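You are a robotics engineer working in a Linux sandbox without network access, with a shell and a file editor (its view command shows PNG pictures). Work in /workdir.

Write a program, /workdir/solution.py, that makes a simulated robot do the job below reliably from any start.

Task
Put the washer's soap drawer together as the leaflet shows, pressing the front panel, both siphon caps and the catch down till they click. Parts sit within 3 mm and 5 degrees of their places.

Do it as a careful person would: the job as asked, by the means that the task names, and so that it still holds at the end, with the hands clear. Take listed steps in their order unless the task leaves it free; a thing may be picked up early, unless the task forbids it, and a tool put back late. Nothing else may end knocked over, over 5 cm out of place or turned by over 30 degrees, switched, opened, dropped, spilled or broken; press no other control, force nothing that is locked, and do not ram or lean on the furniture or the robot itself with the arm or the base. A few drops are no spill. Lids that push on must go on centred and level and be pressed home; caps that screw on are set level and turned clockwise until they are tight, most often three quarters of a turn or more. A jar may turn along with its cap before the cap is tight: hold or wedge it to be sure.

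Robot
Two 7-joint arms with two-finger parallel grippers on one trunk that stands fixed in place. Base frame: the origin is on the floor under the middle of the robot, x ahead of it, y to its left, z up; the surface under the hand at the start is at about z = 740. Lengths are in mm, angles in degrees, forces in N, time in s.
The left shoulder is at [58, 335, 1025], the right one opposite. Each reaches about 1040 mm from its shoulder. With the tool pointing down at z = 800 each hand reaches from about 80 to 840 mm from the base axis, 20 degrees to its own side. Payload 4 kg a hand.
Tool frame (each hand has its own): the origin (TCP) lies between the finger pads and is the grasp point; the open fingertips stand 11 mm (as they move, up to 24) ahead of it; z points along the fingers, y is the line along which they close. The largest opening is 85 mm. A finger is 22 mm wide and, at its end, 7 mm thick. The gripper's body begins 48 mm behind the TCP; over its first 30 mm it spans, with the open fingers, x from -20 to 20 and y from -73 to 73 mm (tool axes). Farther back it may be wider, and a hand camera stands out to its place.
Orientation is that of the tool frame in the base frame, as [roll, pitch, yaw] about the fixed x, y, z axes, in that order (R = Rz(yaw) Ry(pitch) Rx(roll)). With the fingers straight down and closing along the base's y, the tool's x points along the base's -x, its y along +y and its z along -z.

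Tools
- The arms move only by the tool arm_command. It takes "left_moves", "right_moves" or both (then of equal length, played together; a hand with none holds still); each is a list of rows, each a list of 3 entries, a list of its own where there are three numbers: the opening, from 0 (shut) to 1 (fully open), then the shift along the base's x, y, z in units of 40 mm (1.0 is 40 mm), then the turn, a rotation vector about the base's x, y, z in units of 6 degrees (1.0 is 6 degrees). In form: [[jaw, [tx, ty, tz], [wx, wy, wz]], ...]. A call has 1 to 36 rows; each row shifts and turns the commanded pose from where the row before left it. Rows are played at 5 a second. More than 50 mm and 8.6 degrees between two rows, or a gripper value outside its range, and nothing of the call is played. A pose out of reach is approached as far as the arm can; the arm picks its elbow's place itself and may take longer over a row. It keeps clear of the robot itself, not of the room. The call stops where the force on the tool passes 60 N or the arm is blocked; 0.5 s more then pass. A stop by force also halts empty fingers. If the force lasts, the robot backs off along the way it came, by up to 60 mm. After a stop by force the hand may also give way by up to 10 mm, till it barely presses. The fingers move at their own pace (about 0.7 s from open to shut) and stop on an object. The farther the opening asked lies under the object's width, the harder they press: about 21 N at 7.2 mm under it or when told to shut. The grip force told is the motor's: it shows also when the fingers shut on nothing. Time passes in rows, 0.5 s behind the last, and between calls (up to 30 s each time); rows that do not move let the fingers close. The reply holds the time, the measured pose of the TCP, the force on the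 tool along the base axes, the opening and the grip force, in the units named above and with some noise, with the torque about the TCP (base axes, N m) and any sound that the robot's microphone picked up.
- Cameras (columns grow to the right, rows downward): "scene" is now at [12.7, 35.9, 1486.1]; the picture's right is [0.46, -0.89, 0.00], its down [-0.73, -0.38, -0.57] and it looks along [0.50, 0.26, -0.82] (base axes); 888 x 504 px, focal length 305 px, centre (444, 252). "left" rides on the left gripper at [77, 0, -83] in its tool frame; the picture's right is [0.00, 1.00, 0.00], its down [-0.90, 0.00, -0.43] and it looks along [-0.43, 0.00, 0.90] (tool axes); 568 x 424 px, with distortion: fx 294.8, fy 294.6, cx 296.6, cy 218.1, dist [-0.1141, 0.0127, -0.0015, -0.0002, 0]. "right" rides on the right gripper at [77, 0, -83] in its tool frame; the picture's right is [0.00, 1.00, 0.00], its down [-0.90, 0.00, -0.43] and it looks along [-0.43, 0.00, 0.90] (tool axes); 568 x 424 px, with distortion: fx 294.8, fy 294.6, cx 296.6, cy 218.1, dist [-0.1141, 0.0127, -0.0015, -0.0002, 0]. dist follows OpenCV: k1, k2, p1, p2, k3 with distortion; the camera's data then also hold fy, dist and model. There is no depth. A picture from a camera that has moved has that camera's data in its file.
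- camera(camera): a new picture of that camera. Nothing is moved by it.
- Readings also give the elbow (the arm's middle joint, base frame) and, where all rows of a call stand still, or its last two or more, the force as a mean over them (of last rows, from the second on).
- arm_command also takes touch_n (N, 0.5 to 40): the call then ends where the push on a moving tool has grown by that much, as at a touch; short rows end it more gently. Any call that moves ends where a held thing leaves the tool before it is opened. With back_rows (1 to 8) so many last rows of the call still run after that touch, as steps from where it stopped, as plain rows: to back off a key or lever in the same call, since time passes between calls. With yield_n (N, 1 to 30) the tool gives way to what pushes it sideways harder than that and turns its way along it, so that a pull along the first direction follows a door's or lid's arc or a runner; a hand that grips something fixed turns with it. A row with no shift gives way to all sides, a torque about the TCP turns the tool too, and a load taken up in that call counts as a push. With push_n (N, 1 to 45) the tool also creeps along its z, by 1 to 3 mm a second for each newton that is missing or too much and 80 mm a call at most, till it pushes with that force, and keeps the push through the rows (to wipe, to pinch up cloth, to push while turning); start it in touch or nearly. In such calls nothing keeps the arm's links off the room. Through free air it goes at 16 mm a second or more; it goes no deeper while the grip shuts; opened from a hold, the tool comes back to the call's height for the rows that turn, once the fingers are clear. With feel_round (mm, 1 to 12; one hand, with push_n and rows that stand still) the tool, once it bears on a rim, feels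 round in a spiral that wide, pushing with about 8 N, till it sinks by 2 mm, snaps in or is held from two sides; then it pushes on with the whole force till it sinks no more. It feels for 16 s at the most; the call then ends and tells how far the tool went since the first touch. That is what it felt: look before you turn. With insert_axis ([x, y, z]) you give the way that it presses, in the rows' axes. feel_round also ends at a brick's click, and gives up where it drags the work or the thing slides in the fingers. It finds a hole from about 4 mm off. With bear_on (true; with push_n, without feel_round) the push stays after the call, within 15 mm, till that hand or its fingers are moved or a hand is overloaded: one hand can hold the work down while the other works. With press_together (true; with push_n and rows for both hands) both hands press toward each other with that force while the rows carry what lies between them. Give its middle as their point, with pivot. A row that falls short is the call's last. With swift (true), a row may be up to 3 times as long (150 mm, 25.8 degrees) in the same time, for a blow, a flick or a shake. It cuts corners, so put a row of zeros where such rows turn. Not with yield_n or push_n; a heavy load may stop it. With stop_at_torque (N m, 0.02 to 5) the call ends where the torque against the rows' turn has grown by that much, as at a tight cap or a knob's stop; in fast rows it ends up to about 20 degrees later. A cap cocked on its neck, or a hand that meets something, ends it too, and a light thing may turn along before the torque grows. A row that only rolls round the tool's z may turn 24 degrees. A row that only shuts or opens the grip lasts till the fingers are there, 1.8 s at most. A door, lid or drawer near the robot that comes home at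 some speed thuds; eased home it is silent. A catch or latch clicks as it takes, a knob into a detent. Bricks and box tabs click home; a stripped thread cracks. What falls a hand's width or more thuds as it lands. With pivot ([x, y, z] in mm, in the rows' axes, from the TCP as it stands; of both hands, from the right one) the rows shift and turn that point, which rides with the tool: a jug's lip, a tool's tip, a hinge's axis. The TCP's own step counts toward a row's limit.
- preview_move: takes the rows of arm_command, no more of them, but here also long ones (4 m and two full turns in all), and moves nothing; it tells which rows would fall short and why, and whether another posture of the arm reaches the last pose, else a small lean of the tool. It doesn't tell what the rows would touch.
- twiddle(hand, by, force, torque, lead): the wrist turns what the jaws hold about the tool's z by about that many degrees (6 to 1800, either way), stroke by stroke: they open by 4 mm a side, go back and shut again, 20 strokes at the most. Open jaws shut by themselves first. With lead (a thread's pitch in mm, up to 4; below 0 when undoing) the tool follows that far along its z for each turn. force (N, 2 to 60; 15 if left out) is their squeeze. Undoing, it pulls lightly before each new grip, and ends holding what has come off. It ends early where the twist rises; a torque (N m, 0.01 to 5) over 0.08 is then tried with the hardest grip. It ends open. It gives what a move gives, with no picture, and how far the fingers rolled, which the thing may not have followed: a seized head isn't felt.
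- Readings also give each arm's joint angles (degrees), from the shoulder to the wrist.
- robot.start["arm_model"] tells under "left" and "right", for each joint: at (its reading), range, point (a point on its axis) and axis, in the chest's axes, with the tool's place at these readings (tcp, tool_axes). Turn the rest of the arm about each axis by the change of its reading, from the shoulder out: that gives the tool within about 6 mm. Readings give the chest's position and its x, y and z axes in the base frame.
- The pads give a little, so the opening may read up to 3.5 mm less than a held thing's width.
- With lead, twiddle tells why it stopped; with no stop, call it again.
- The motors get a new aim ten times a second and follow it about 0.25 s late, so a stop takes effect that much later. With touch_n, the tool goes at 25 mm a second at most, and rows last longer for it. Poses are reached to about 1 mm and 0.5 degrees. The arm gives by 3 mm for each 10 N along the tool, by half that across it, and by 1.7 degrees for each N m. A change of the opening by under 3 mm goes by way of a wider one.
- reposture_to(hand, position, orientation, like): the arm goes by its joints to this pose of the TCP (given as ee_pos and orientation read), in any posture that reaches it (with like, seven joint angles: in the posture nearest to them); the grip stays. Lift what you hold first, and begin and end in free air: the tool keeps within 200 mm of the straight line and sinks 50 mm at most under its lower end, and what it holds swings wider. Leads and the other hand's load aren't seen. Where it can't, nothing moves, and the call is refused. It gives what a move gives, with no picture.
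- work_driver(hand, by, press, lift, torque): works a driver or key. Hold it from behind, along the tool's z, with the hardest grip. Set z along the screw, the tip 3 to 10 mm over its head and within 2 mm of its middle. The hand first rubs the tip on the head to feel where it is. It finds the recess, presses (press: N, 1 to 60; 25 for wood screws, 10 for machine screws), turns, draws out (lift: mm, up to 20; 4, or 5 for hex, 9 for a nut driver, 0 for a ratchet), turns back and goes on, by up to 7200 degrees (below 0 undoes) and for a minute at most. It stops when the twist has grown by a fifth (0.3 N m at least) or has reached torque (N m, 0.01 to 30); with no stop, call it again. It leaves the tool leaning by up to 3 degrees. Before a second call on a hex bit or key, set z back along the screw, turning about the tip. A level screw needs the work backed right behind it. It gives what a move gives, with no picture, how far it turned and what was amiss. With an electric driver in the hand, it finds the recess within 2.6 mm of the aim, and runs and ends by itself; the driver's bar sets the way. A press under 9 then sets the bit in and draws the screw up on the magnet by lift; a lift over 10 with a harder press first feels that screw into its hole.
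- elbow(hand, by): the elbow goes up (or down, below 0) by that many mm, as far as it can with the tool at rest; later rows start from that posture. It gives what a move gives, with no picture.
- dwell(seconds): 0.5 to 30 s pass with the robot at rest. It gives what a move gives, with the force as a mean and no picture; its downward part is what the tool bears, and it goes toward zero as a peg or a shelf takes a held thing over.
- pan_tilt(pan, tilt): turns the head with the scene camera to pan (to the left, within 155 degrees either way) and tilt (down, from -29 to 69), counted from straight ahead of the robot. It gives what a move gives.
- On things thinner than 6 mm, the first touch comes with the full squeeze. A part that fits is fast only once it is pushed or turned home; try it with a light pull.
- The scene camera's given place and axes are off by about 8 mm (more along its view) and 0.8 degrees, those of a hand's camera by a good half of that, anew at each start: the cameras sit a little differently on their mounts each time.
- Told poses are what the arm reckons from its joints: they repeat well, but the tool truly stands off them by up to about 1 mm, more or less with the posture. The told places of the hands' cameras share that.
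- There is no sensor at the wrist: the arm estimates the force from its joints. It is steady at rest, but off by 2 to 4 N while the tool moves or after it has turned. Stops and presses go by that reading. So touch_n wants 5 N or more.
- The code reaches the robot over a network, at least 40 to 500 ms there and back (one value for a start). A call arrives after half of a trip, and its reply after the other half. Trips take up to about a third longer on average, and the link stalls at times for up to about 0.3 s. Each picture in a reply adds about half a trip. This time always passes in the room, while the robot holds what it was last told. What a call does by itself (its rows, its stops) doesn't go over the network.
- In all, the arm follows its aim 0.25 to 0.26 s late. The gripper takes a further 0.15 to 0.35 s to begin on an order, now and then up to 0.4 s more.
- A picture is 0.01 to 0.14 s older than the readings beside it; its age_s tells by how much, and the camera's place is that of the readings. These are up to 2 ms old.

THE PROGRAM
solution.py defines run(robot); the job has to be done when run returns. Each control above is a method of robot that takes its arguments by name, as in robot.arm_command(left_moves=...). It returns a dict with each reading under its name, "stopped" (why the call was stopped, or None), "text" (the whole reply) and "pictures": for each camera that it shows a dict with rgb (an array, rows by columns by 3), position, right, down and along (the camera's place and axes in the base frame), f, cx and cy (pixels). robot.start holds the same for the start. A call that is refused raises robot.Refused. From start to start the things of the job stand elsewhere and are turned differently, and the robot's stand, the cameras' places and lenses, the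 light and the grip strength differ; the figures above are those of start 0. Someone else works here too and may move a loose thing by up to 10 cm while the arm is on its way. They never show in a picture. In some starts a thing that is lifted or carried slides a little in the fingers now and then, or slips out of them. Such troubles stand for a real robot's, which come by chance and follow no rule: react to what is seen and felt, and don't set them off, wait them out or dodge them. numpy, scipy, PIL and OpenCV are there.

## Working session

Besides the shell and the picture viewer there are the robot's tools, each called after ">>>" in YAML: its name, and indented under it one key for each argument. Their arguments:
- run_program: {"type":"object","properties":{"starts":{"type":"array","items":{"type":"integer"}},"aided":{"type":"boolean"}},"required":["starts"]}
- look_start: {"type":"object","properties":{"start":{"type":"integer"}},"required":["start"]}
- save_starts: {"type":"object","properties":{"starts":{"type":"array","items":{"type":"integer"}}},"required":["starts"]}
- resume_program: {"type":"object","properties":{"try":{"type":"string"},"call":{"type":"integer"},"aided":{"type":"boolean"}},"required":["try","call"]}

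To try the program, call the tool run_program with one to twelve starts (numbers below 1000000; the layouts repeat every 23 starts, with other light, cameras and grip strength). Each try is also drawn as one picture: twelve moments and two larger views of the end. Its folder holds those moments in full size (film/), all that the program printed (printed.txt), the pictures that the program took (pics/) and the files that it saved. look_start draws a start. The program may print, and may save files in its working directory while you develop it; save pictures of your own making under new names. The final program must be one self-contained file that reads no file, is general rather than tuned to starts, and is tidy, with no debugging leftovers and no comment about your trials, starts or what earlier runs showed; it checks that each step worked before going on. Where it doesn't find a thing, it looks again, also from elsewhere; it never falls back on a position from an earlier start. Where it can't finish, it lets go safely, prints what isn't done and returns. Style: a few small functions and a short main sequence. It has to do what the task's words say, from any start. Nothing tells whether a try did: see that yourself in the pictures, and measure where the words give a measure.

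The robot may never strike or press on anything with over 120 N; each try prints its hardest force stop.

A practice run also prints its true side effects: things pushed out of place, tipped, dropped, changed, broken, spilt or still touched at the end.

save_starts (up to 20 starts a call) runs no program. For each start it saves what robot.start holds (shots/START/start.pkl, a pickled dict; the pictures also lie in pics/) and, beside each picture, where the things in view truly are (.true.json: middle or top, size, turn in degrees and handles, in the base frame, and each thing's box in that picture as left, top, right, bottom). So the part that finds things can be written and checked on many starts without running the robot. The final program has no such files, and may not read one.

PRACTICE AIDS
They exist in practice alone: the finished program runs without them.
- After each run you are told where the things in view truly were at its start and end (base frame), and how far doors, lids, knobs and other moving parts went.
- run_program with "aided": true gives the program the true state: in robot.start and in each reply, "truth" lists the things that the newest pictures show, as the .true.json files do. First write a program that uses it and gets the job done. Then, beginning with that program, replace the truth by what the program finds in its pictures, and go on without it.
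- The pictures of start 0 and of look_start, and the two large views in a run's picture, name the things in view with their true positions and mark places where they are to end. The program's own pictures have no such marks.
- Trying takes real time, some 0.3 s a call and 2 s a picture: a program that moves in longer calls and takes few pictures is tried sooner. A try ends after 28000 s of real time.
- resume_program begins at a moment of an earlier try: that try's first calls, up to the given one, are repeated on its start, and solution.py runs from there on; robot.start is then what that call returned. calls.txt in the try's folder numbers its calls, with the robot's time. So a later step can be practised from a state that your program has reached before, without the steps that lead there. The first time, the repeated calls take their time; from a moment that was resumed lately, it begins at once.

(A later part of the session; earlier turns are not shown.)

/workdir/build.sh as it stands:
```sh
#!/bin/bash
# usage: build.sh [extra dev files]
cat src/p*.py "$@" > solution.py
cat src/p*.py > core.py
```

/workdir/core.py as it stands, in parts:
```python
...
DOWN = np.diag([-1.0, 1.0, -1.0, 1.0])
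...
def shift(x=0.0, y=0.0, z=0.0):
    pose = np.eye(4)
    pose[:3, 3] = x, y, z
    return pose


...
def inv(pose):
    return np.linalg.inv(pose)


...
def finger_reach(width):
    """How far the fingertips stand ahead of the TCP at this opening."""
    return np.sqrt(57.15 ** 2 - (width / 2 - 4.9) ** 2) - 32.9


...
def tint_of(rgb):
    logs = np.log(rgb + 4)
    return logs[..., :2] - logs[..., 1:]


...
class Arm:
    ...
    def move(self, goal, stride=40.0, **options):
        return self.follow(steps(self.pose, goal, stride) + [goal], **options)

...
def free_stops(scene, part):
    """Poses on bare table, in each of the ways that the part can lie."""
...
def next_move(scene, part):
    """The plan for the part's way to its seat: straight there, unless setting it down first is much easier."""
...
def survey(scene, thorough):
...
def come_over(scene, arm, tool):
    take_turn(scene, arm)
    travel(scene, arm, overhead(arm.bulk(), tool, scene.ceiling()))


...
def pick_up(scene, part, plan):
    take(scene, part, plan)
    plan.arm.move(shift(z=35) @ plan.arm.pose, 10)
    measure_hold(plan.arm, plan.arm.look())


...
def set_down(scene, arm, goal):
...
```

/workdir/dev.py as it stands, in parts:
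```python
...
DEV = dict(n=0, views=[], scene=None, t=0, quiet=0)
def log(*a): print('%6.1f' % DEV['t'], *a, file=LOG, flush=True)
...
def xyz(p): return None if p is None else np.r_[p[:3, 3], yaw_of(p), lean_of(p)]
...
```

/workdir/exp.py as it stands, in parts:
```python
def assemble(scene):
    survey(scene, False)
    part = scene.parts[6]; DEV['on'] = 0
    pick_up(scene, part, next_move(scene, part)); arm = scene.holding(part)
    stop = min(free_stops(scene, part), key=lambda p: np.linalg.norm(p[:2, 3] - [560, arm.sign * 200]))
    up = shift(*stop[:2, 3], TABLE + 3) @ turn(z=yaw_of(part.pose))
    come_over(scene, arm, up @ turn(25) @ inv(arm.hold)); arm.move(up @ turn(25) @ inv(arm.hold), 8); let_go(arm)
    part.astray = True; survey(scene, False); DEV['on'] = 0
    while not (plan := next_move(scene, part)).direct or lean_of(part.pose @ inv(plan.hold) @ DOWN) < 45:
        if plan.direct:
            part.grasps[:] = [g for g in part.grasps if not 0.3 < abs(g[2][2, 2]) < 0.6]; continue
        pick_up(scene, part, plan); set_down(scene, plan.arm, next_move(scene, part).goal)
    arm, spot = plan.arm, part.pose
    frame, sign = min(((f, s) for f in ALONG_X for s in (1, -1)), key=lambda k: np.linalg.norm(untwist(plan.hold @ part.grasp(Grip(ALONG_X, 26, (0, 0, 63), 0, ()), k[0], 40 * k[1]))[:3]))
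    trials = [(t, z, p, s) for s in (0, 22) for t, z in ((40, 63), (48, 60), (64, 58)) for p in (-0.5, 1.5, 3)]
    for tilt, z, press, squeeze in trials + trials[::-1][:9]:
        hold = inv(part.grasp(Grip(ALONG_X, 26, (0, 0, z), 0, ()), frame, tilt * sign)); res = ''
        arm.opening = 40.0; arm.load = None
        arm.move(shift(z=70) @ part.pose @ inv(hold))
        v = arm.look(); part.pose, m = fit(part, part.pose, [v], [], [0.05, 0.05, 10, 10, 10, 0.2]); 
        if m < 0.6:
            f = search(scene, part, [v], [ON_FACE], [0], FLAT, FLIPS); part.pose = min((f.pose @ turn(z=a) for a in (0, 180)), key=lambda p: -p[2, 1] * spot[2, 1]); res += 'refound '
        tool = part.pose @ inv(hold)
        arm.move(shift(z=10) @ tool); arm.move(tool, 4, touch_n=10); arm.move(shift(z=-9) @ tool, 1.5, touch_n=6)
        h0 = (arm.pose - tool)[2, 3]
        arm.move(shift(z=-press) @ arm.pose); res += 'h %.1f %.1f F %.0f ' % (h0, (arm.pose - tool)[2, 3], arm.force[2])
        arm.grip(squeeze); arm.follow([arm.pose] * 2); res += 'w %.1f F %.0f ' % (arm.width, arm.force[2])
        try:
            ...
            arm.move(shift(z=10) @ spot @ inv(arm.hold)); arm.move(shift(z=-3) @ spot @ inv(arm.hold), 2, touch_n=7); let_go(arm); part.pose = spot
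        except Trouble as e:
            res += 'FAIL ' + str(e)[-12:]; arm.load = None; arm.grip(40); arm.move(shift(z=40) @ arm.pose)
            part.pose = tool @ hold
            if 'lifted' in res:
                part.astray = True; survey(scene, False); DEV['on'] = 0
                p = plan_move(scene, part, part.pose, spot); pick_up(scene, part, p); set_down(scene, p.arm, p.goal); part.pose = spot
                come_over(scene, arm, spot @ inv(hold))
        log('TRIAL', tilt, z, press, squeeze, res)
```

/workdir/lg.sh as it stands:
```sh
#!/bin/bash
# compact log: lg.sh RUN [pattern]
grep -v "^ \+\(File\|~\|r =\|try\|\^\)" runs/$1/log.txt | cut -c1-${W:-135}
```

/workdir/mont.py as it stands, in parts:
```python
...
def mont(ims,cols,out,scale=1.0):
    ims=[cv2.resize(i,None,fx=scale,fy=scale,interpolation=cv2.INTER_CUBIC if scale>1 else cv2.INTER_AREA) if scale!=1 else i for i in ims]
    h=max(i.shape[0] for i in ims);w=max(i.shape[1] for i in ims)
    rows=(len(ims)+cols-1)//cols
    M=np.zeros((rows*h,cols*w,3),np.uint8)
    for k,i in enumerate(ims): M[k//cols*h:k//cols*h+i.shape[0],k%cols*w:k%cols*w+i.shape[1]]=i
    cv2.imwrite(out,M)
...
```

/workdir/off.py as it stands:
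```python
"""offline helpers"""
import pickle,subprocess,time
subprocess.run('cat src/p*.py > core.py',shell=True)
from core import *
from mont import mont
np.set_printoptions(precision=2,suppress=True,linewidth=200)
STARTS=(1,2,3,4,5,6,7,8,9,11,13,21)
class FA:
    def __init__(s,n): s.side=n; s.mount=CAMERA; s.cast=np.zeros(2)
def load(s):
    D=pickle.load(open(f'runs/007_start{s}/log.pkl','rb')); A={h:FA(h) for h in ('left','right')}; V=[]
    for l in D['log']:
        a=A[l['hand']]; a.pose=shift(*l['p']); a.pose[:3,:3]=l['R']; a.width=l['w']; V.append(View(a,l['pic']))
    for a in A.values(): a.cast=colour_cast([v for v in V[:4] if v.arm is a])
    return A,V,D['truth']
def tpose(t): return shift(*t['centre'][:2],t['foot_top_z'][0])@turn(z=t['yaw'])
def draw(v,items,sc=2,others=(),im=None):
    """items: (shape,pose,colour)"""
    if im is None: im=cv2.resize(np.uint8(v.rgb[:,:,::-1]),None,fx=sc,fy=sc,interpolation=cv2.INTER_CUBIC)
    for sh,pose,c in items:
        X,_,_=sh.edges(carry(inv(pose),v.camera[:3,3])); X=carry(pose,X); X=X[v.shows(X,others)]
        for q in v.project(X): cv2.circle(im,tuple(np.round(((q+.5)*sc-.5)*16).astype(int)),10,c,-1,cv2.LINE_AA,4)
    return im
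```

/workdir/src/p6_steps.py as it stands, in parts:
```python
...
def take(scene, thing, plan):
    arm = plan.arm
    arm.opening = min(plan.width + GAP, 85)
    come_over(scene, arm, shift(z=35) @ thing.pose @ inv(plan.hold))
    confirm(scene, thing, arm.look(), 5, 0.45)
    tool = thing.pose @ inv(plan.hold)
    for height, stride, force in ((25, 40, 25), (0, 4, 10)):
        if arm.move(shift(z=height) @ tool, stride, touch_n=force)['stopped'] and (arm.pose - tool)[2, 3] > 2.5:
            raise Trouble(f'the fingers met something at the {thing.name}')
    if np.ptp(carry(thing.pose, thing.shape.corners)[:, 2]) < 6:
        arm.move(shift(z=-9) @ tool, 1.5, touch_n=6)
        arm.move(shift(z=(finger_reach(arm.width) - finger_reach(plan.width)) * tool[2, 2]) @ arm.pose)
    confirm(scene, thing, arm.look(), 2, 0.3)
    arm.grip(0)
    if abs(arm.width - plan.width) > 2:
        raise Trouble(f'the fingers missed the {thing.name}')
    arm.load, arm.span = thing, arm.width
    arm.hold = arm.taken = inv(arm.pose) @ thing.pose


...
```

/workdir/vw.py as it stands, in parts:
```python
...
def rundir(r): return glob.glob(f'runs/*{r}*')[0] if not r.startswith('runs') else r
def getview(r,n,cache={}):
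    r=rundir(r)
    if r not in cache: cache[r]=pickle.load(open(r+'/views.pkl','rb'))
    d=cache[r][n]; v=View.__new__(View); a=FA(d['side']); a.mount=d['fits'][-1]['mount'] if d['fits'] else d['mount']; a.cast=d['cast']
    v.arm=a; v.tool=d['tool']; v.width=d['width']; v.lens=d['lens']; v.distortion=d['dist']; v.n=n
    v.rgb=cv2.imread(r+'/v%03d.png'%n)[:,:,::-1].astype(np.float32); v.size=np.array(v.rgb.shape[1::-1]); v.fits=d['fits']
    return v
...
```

>>> run_program:
  starts: [11]

```text
start 11: the program ran to its end; ended at 185 s after 68 calls; force stops 0; side effects: none; picture: runs/025_start11/film.png
truly, at the start (base frame, mm): soap drawer body middle [489.0, -2.0, 771.0], turned -173.0 degrees; blue grille middle [713.0, -39.0, 753.0], turned 169.0 degrees; yellow grille middle [645.0, -202.0, 753.0], turned -112.0 degrees; tablet sieve middle [580.0, -311.0, 762.0], turned -95.0 degrees; liquid gate middle [720.0, -305.0, 781.0], turned -98.0 degrees; powder comb middle [760.0, -310.0, 781.0], turned -98.0 degrees; blue siphon cap middle [729.0, 180.0, 758.0], turned -61.0 degrees; yellow siphon cap middle [737.0, -222.0, 758.0], turned -167.0 degrees; release catch middle [502.0, 175.0, 751.0], turned 33.0 degrees; drawer front panel middle [653.0, 173.0, 773.0], turned -98.0 degrees; small pine holder middle [740.0, -308.0, 753.0], turned -8.0 degrees
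truly, at the end (base frame, mm): soap drawer body middle [489.0, -2.0, 771.0], turned -173.0 degrees; blue grille middle [713.0, -39.0, 753.0], turned 169.0 degrees; yellow grille middle [647.0, -200.0, 753.0], turned -113.0 degrees; tablet sieve middle [580.0, -311.0, 762.0], turned -95.0 degrees; liquid gate middle [573.0, -202.0, 747.0], turned -99.0 degrees; powder comb middle [759.0, -310.0, 781.0], turned -98.0 degrees; blue siphon cap middle [729.0, 180.0, 758.0], turned -61.0 degrees; yellow siphon cap middle [737.0, -222.0, 758.0], turned -167.0 degrees; release catch middle [502.0, 175.0, 751.0], turned 33.0 degrees; drawer front panel middle [653.0, 173.0, 773.0], turned -98.0 degrees
Stopped because the fingers missed the liquid gate. Not done: front panel, yellow siphon cap, blue siphon cap, yellow grille, blue grille, powder comb, liquid gate, tablet sieve, release catch.
```

```bash
cd /workdir; grep -E "TRIAL|Error|TROUBLE|PLAN" runs/025_start11/log.txt | cut -c8-120
```

```text
PLAN liquid gate pick right w26 cost 4 tilts 0 0 seat cpu 0
PLAN liquid gate pick right w26 cost 64 tilts 17 64 seat cpu 2
PLAN liquid gate pick right w50 cost 147 tilts 7 2 [ 465.4 -267.4  741.8 -168.7   90. ] cpu 1
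TROUBLE in pick_up the fingers missed the liquid gate
```

```bash
cd /workdir && W=130 ./lg.sh 025_start11 | sed 's/  */ /g' | tail -9 | cut -c1-120; python3 - <<'E'
s=open('exp.py').read()
s=s.replace("""    stop = min(free_stops(scene, part), key=lambda p: np.linalg.norm(p[:2, 3] - [560, arm.sign * 200]))
""","""    stop = shift(470, -220)
""")
s=s.replace("""        pick_up(scene, part, plan); set_down(scene, plan.arm, next_move(scene, part).goal)
""","""        try: pick_up(scene, part, plan); set_down(scene, plan.arm, plan.goal)
        except Trouble: survey(scene, False); DEV['on'] = 0
""")
open('exp.py','w').write(s)
E
./build.sh dev.py exp.py
```

```text
 116.7 find blue siphon cap [730. 179.4 739.7 19.5 0. ] 0.83 (0.05, 0.2) [13, 14, 15, 16] cpu 0
 116.7 FALLEN liquid gate [ 572. -199. 746. 83.] 0.86 P v13-16 cpu 3 None
 150.6 FALLEN liquid gate [ 572. -199. 747. 81.] 0.80 P v17-19 cpu 6 None
 150.6 PLAN liquid gate pick right w26 cost 64 tilts 17 64 seat cpu 2
 150.6 PLAN liquid gate pick right w50 cost 147 tilts 7 2 [ 465.4 -267.4 741.8 -168.7 90. ] cpu 1
 173.5 off right [-0. 0.3 -0. 2.3 1.3 -4.4] [491. 34. -56.]
 173.5 TROUBLE in pick_up the fingers missed the liquid gate
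 180.3 off right [ 0. -0. 0. -2.6 -0.8 4.4] [511. 47. -47.]
 184.8 END cpu 35
```

>>> run_program:
  starts: [11]
  aided: true

```text
start 11: the program ran to its end; ended at 187 s after 70 calls; force stops 1, the hardest at 60 N; side effects: none; picture: runs/026_start11/film.png
truly, at the start (base frame, mm): soap drawer body middle [489.0, -2.0, 771.0], turned -173.0 degrees; blue grille middle [713.0, -39.0, 753.0], turned 169.0 degrees; yellow grille middle [645.0, -202.0, 753.0], turned -112.0 degrees; tablet sieve middle [580.0, -311.0, 762.0], turned -95.0 degrees; liquid gate middle [720.0, -305.0, 781.0], turned -98.0 degrees; powder comb middle [760.0, -310.0, 781.0], turned -98.0 degrees; blue siphon cap middle [729.0, 180.0, 758.0], turned -61.0 degrees; yellow siphon cap middle [737.0, -222.0, 758.0], turned -167.0 degrees; release catch middle [502.0, 175.0, 751.0], turned 33.0 degrees; drawer front panel middle [653.0, 173.0, 773.0], turned -98.0 degrees; small pine holder middle [740.0, -308.0, 753.0], turned -8.0 degrees
truly, at the end (base frame, mm): soap drawer body middle [489.0, -2.0, 771.0], turned -173.0 degrees; blue grille middle [713.0, -39.0, 753.0], turned 169.0 degrees; yellow grille middle [645.0, -202.0, 753.0], turned -112.0 degrees; tablet sieve middle [580.0, -311.0, 762.0], turned -95.0 degrees; liquid gate middle [442.0, -217.0, 742.0], turned -97.0 degrees; powder comb middle [759.0, -310.0, 781.0], turned -98.0 degrees; blue siphon cap middle [729.0, 180.0, 758.0], turned -61.0 degrees; yellow siphon cap middle [737.0, -222.0, 758.0], turned -167.0 degrees; release catch middle [502.0, 175.0, 751.0], turned 33.0 degrees; drawer front panel middle [653.0, 173.0, 773.0], turned -98.0 degrees; small pine holder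 middle [740.0, -308.0, 753.0], turned -8.0 degrees
= 'refound '
                                                                                ~~~~~~~^~~~~~~~~~~
ValueError: matmul: Input operand 0 does not have enough dimensions (has 0, gufunc core with signature (n?,k),(k,m?)->(n?,m?) requires 1)
```

```bash
cd /workdir; grep -E "TRIAL|Error|TROUBLE|PLAN" runs/026_start11/log.txt | cut -c8-120
```

```text
PLAN liquid gate pick right w26 cost 4 tilts 0 0 seat cpu 0
PLAN liquid gate pick left w26 cost 66 tilts 50 40 seat cpu 2
TRIAL 40 63 -0.5 0 h 33.7 34.0 F -1 w 0.0 F 0 FAIL missed
ror: matmul: Input operand 0 does not have enough dimensions (has 0, gufunc core with signature (n?,k),(k,m?)->(n
```

```bash
cd /workdir && W=160 ./lg.sh 026_start11 | sed 's/  */ /g' | grep -A8 "PLAN liquid gate pick left" | cut -c1-150; python3 - <<'E'
s=open('exp.py').read()
s=s.replace("""        arm.move(shift(z=70) @ part.pose @ inv(hold))
        v = arm""","""        come_over(scene, arm, shift(z=70) @ part.pose @ inv(hold))
        v = arm""")
s=s.replace("""    arm, spot = plan.arm, part.pose
""","""    arm, spot = plan.arm, part.pose; log('AT', xyz(spot), xyz(spot @ inv(plan.hold) @ DOWN))
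""")
s=s.replace("log('TRIAL', tilt,","log('TRIAL', np.round(xyz(tool @ DOWN)), tilt,")
open('exp.py','w').write(s)
E
./build.sh dev.py exp.py
```

```text
 154.5 PLAN liquid gate pick left w26 cost 66 tilts 50 40 seat cpu 2
 171.3 off left [ 0.2 0.4 -0.1 -2.6 -16.8 -1. ] [529. 52. 130.]
 173.5 off left [ -3.3 2. -2.5 20.3 13.8 -18.4] [534. 51. 137.]
 174.9 > left stopped in row 3 (right hand): the force on the tool passed its limit at 60 N (the readings are from after the stop) (hand on the | F [ 
 177.2 > left stopped in row 7 (left hand): the force on the tool changed by as much as was asked (hand on the other arm); the commanded pose no | F [
 184.8 TRIAL 40 63 -0.5 0 h 33.7 34.0 F -1 w 0.0 F 0 FAIL missed
 186.1 off left [-0.9 -0. -0.1 1.1 7.6 -4.7] [531. 52. 130.]
 186.1 Traceback (most recent call last):
 assemble(scene)
```

>>> run_program:
  starts: [11]
  aided: true

```text
start 11: the program ran to its end; ended at 1010 s after 590 calls; force stops 0; side effects: none; picture: runs/027_start11/film.png
truly, at the start (base frame, mm): soap drawer body middle [489.0, -2.0, 771.0], turned -173.0 degrees; blue grille middle [713.0, -39.0, 753.0], turned 169.0 degrees; yellow grille middle [645.0, -202.0, 753.0], turned -112.0 degrees; tablet sieve middle [580.0, -311.0, 762.0], turned -95.0 degrees; liquid gate middle [720.0, -305.0, 781.0], turned -98.0 degrees; powder comb middle [760.0, -310.0, 781.0], turned -98.0 degrees; blue siphon cap middle [729.0, 180.0, 758.0], turned -61.0 degrees; yellow siphon cap middle [737.0, -222.0, 758.0], turned -167.0 degrees; release catch middle [502.0, 175.0, 751.0], turned 33.0 degrees; drawer front panel middle [653.0, 173.0, 773.0], turned -98.0 degrees; small pine holder middle [740.0, -308.0, 753.0],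 turned -8.0 degrees
truly, at the end (base frame, mm): soap drawer body middle [489.0, -2.0, 771.0], turned -173.0 degrees; blue grille middle [713.0, -39.0, 753.0], turned 169.0 degrees; yellow grille middle [645.0, -202.0, 753.0], turned -112.0 degrees; tablet sieve middle [580.0, -311.0, 762.0], turned -95.0 degrees; liquid gate middle [445.0, -221.0, 742.0], turned -93.0 degrees; powder comb middle [760.0, -310.0, 781.0], turned -98.0 degrees; blue siphon cap middle [729.0, 180.0, 758.0], turned -61.0 degrees; yellow siphon cap middle [737.0, -222.0, 758.0], turned -167.0 degrees; release catch middle [502.0, 175.0, 751.0], turned 33.0 degrees; drawer front panel middle [653.0, 173.0, 773.0], turned -98.0 degrees
```

```bash
cd /workdir; grep -E "TRIAL|Error|TROUBLE|AT " runs/027_start11/log.txt | sed 's/\[[^]]*\]//' | cut -c8-120
```

```text
AT  [ 397.4 -216.8  764.3   -3.9   50. ]
TRIAL  40 63 -0.5 0 h -1.8 -1.8 F 2 w 26.1 F 2 lifted 26.1 OK w 26.1 slid 0.2 0.0 noturn
TRIAL  40 63 1.5 0 h -1.6 -1.6 F 4 w 26.1 F 5 lifted 26.1 OK w 26.1 slid 0.1 0.2 noturn
TRIAL  40 63 3 0 h -1.8 -1.7 F 2 w 26.1 F 4 lifted 26.1 OK w 26.1 slid 0.1 0.1 noturn
TRIAL  48 60 -0.5 0 h -1.7 -1.7 F -1 w 26.1 F 1 lifted 26.1 OK w 26.1 slid 0.6 0.2 noturn
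TRIAL  48 60 1.5 0 h -1.6 -1.6 F 2 w 26.1 F 3 lifted 26.1 OK w 26.1 slid 0.1 0.1 noturn
TRIAL  48 60 3 0 h -1.8 -1.8 F 4 w 26.1 F 4 lifted 26.1 OK w 26.1 slid 0.1 0.2 noturn
TRIAL  64 58 -0.5 0 h -1.7 -1.7 F 0 w 26.1 F 2 lifted 26.1 OK w 26.1 slid 0.4 0.4 noturn
TRIAL  64 58 1.5 0 h -2.0 -2.1 F 3 w 26.1 F 5 lifted 26.1 OK w 26.1 slid 0.2 0.4 noturn
TRIAL  64 58 3 0 h -2.1 -2.2 F 4 w 26.1 F 7 lifted 26.1 OK w 26.1 slid 0.2 0.3 noturn
TRIAL  40 63 -0.5 22 h -1.6 -1.6 F 0 w 26.1 F -0 lifted 26.1 OK w 26.1 slid 0.1 0.2 noturn
TRIAL  40 63 1.5 22 h -1.7 -1.8 F 2 w 26.1 F 4 lifted 26.1 OK w 26.1 slid 0.2 0.2 noturn
TRIAL  40 63 3 22 h -1.7 -1.8 F 5 w 26.1 F 7 lifted 26.1 OK w 26.1 slid 0.1 0.0 noturn
TRIAL  48 60 -0.5 22 h -1.7 -1.7 F 1 w 26.1 F 4 lifted 26.1 OK w 26.1 slid 0.1 0.3 noturn
TRIAL  48 60 1.5 22 h -1.9 -1.9 F 4 w 26.1 F 6 lifted 26.1 OK w 26.1 slid 0.1 0.2 noturn
TRIAL  48 60 3 22 h -1.8 -1.9 F 3 w 26.1 F 4 lifted 26.1 OK w 26.1 slid 0.1 0.2 noturn
TRIAL  64 58 -0.5 22 h -1.7 -1.7 F 0 w 26.1 F 1 lifted 26.1 OK w 26.1 slid 0.2 0.5 noturn
TRIAL  64 58 1.5 22 h -1.9 -1.9 F 4 w 26.1 F 7 lifted 26.1 OK w 26.1 slid 0.1 0.3 noturn
TRIAL  64 58 3 22 h -1.9 -1.9 F 5 w 26.1 F 7 lifted 26.1 OK w 26.1 slid 0.2 0.4 noturn
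TRIAL  64 58 3 22 h -1.9 -1.9 F 5 w 26.1 F 7 lifted 26.1 OK w 26.1 slid 0.2 0.3 noturn
TRIAL  64 58 1.5 22 h -2.0 -2.0 F 2 w 26.1 F 4 lifted 26.1 OK w 26.1 slid 0.8 0.5 noturn
TRIAL  64 58 -0.5 22 h -1.8 -1.8 F -0 w 26.1 F 2 lifted 26.1 OK w 26.1 slid 0.5 0.5 noturn
TRIAL  48 60 3 22 h -1.8 -1.9 F 4 w 26.1 F 4 lifted 26.1 OK w 26.1 slid 2.5 3.8 noturn
TRIAL  48 60 1.5 22 h -2.0 -2.0 F 4 w 26.1 F 6 lifted 26.1 OK w 26.1 slid 0.1 0.3 noturn
TRIAL  48 60 -0.5 22 h -1.9 -1.8 F -0 w 26.1 F 1 lifted 26.1 OK w 26.1 slid 0.3 0.3 noturn
TRIAL  40 63 3 22 h -1.8 -1.9 F 4 w 26.1 F 7 lifted 26.1 OK w 26.1 slid 1.7 2.6 noturn
TRIAL  40 63 1.5 22 h -1.9 -2.0 F 2 w 26.1 F 1 lifted 26.1 OK w 26.1 slid 0.1 0.2 noturn
TRIAL  40 63 -0.5 22 h -2.0 -1.9 F -0 w 26.1 F 2 lifted 26.1 OK w 26.1 slid 4.2 5.0 noturn
```

```bash
cd /workdir && python3 - <<'E'
def sub(f,a,b):
    s=open(f).read(); assert s.count(a)==1,(f,a,s.count(a)); open(f,'w').write(s.replace(a,b))
sub('src/p6_steps.py',"arm.move(shift(z=(finger_reach(arm.width) - finger_reach(plan.width)) * tool[2, 2]) @ arm.pose)","arm.move(shift(z=-0.8) @ arm.pose)")
E
python3 vw.py 024_start2 0.8 4 - 13r 14r 15r 16r 17r 30r 31r 33r
```

```text
(no output)
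```

View /workdir/v/a.png

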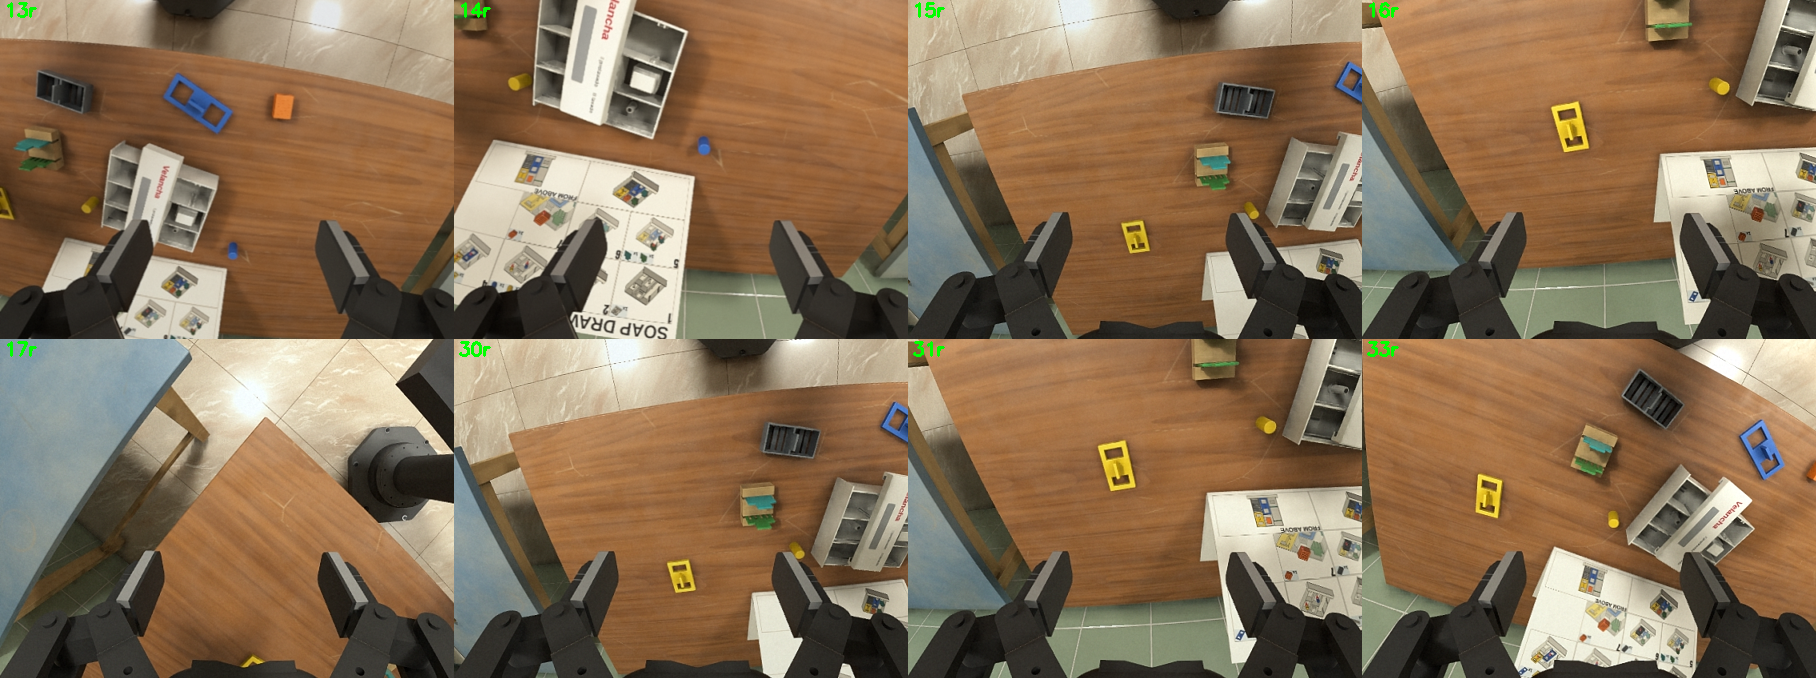

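```bash
cd /workdir && grep FALLEN runs/024_start2/log.txt | sed 's/array//; s/  */ /g' | awk '{print $1,$3,$4,$5,$6,$7,$8,$9,$10,$11,$12,$13,$17,$18,$19,$20,$21}' | cut -c1-100 | sed -n '16,80p' | awk 'NR%3==0'; cat > t23.py <<'E'
from vw import *
ims=[]
for r,n in [(a.split(':')[0],int(a.split(':')[1])) for a in sys.argv[1:]]:
    v=getview(r,n); c=v.colours
    bright=np.uint8(c['white']&~c['grey'])
    op=cv2.morphologyEx(bright,cv2.MORPH_OPEN,np.ones((9,9)))
    im=np.uint8(v.rgb[:,:,::-1]).copy(); im[bright>0]=(0,160,0); im[op>0]=(0,0,255); ims.append(cv2.resize(im,None,fx=.7,fy=.7))
mont(ims,4,'v/a.png')
E
python3 t23.py 024_start2:13 024_start2:14 024_start2:33 024_start2:8 024_start11:5 024_start11:8 023_start22:5 023_start22:18
```

```text
715.2 front panel [1051. 355. 964. 152.] 0.31 P v85-87 cpu 2 805., 86.]))   
824.5 front panel [551. 117. 773. 0.] 0.06 F v99-101 cpu 14 805., 86.]))   
941.0 yellow siphon cap [708. 51. 755. 84.] 0.22 P v112-114 cpu 50., 754., 89.]))  
1023.6 yellow siphon cap [711. 51. 750. 90.] 0.33 F v121-128 cpu 50., 754., 89.]))  
1100.3 yellow siphon cap [709. 51. 755. 95.] 0.20 P v135-137 cpu 50., 754., 89.]))  
1201.6 yellow siphon cap [708. 51. 756. 84.] 0.21 P v149-151 cpu 50., 754., 89.]))  
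1321.0 yellow siphon cap [709. 51. 754. 88.] 0.59 P v164-166 cpu 50., 754., 89.]))  
1443.7 blue siphon cap [737. 126. 762. 172.] 0.64 P v177-184 cpu 127., 764., 167.]))  
1567.9 blue siphon cap [735. 127. 767. 167.] 0.66 P v197-199 cpu 127., 764., 167.]))  
1788.7 yellow grille [ 760. -312. 753. 0.] 0.77 F v224-231 cpu 760., -310., 753., 0.])) 
1911.5 yellow grille [ 760. -311. 754. 0.] 0.87 F v243-245 cpu 760., -310., 753., 0.])) 
2143.6 blue grille [448. 182. 753. 0.] 0.37 F v272-274 cpu 8 753., 0.]))   
2268.2 blue grille [448. 182. 754. 0.] 0.38 F v287-289 cpu 8 753., 0.]))   
2364.2 powder comb [586. 53. 800. 166.] 0.13 P v299-302 cpu 6 796., 66.]))   
2495.2 powder comb [675. 19. 789. 28.] 0.12 P v315-317 cpu 7 797., 62.]))   
2582.1 powder comb [679. 13. 797. 41.] 0.14 P v324-331 cpu 13 797., 65.]))   
2654.1 powder comb [679. 13. 794. 100.] 0.13 P v338-340 cpu 6 797., 65.]))   
2754.1 powder comb [676. 6. 811. 70.] 0.18 P v352-354 cpu 6 797., 65.]))   
2849.4 liquid gate [666. 55. 797. 82.] 0.40 P v365-367 cpu 6 801., 86.]))   
3246.9 tablet sieve [ 637. -389. 765. 90.] 0.41 F v420-422 cpu 19., 818., 0.]))  
3345.0 tablet sieve [1107. -340. 818. 99.] 0.29 P v429-436 cpu 21 818., 0.]))   
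```

View /workdir/v/a.png

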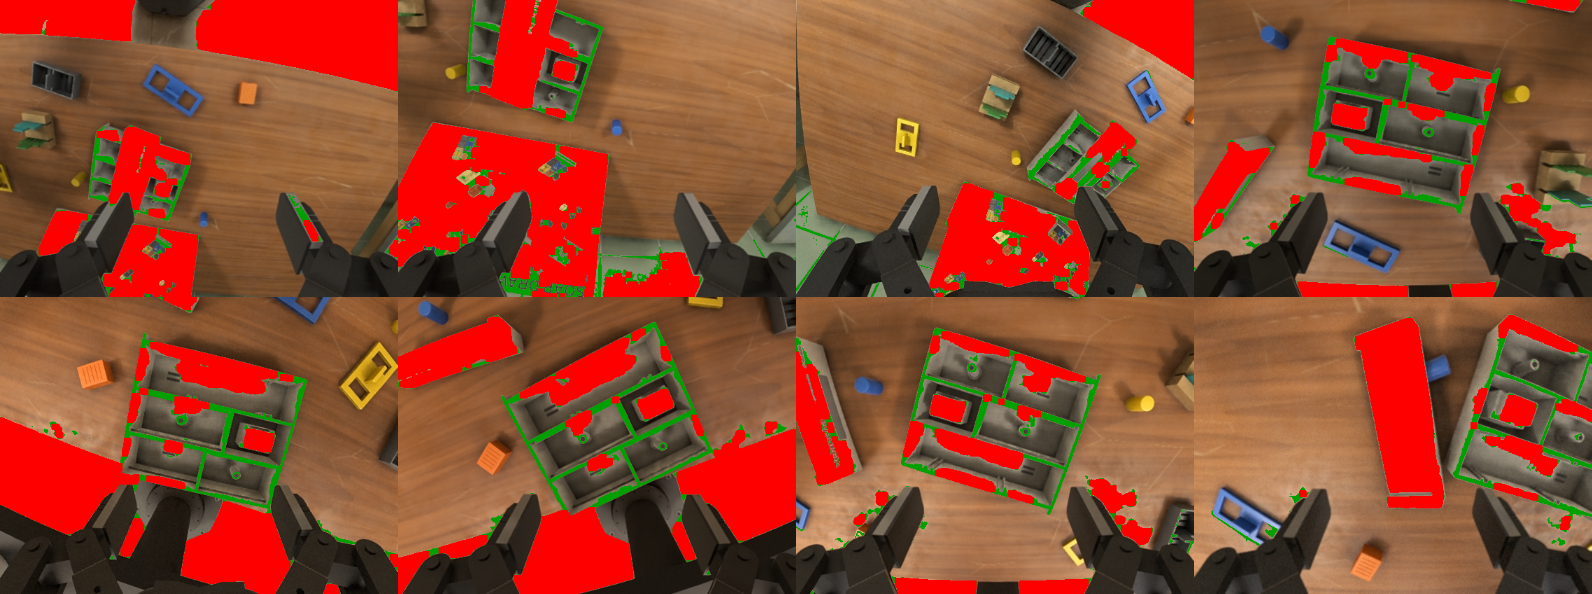

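```bash
cd /workdir && grep -E "FALLEN (tablet|release)" runs/024_start*/log.txt | sed 's/array//; s/  */ /g; s/runs.024_start//; s/.log.txt//' | cut -c1-110 | head -12; cat > t24.py <<'E'
from vw import *
ims=[]
for r,n in [(a.split(':')[0],int(a.split(':')[1])) for a in sys.argv[1:]]:
    if n<0: n+=len(pickle.load(open(rundir(r)+'/views.pkl','rb')))
    v=getview(r,n); c=v.colours
    sm=cv2.GaussianBlur(v.rgb,(0,0),.7); L=sm.mean(2); L/=np.median(L[c['wood']]); t=tint_of(sm)-np.float32(v.arm.cast)
    im=np.uint8(v.rgb[:,:,::-1]).copy(); im[c['grey']&(L<.75)]=(0,160,0); im[c['grey']&(L<.75)&(t.sum(2)<-0.02)]=(0,0,255); ims.append(cv2.resize(im,None,fx=.7,fy=.7))
mont(ims,4,'v/a.png')
E
python3 t24.py 024_start2:417 024_start2:418 024_start11:-1 024_start11:5 022_start86:-1 022_start90:-2 018_start71:-1 018_start77:-2
```

```text
11:1828.2 FALLEN tablet sieve [ 568. -288. 762. 0.] 0.85 F v238-241 cpu 8 ('true', ([ 568., -287., 762., 0.]))
11:1861.1 FALLEN tablet sieve [ 569. -288. 761. 0.] 0.70 F v242-244 cpu 14 ('true', ([ 568., -287., 762., 0.])
11:1917.4 FALLEN tablet sieve [ 493. -226. 762. 0.] 0.75 F v246-253 cpu 19 ('true', ([ 494., -226., 762., 0.])
11:1956.4 FALLEN tablet sieve [ 494. -227. 761. 0.] 0.61 F v254-256 cpu 14 ('true', ([ 494., -226., 762., 0.])
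11:2047.6 FALLEN release catch [509. -89. 810. 130.] 0.81 P v268-271 cpu 4 ('true', ([508., -89., 811., 135.])
11:2075.7 FALLEN release catch [509. -89. 811. 135.] 0.88 P v272-274 cpu 7 ('true', ([508., -89., 811., 135.])
2:3209.7 FALLEN tablet sieve [647. -10. 787. 90.] 0.18 F v416-419 cpu 11 ('true', ([643., 19., 818., 0.]))
2:3246.9 FALLEN tablet sieve [ 637. -389. 765. 90.] 0.41 F v420-422 cpu 8 ('true', ([643., 19., 818., 0.]))
2:3271.7 FALLEN tablet sieve [ 408. -608. 829. 93.] 0.48 P v423-425 cpu 9 ('true', ([643., 19., 818., 0.]))
2:3297.9 FALLEN tablet sieve [ 526. -442. 873. 29.] 0.15 P v426-428 cpu 5 ('true', ([643., 19., 818., 0.]))
2:3345.0 FALLEN tablet sieve [1107. -340. 818. 99.] 0.29 P v429-436 cpu 21 ('true', ([643., 19., 818., 0.]))
2:3385.4 FALLEN tablet sieve [650. -19. 784. 87.] 0.37 P v437-439 cpu 14 ('true', ([643., 19., 818., 0.]))
```

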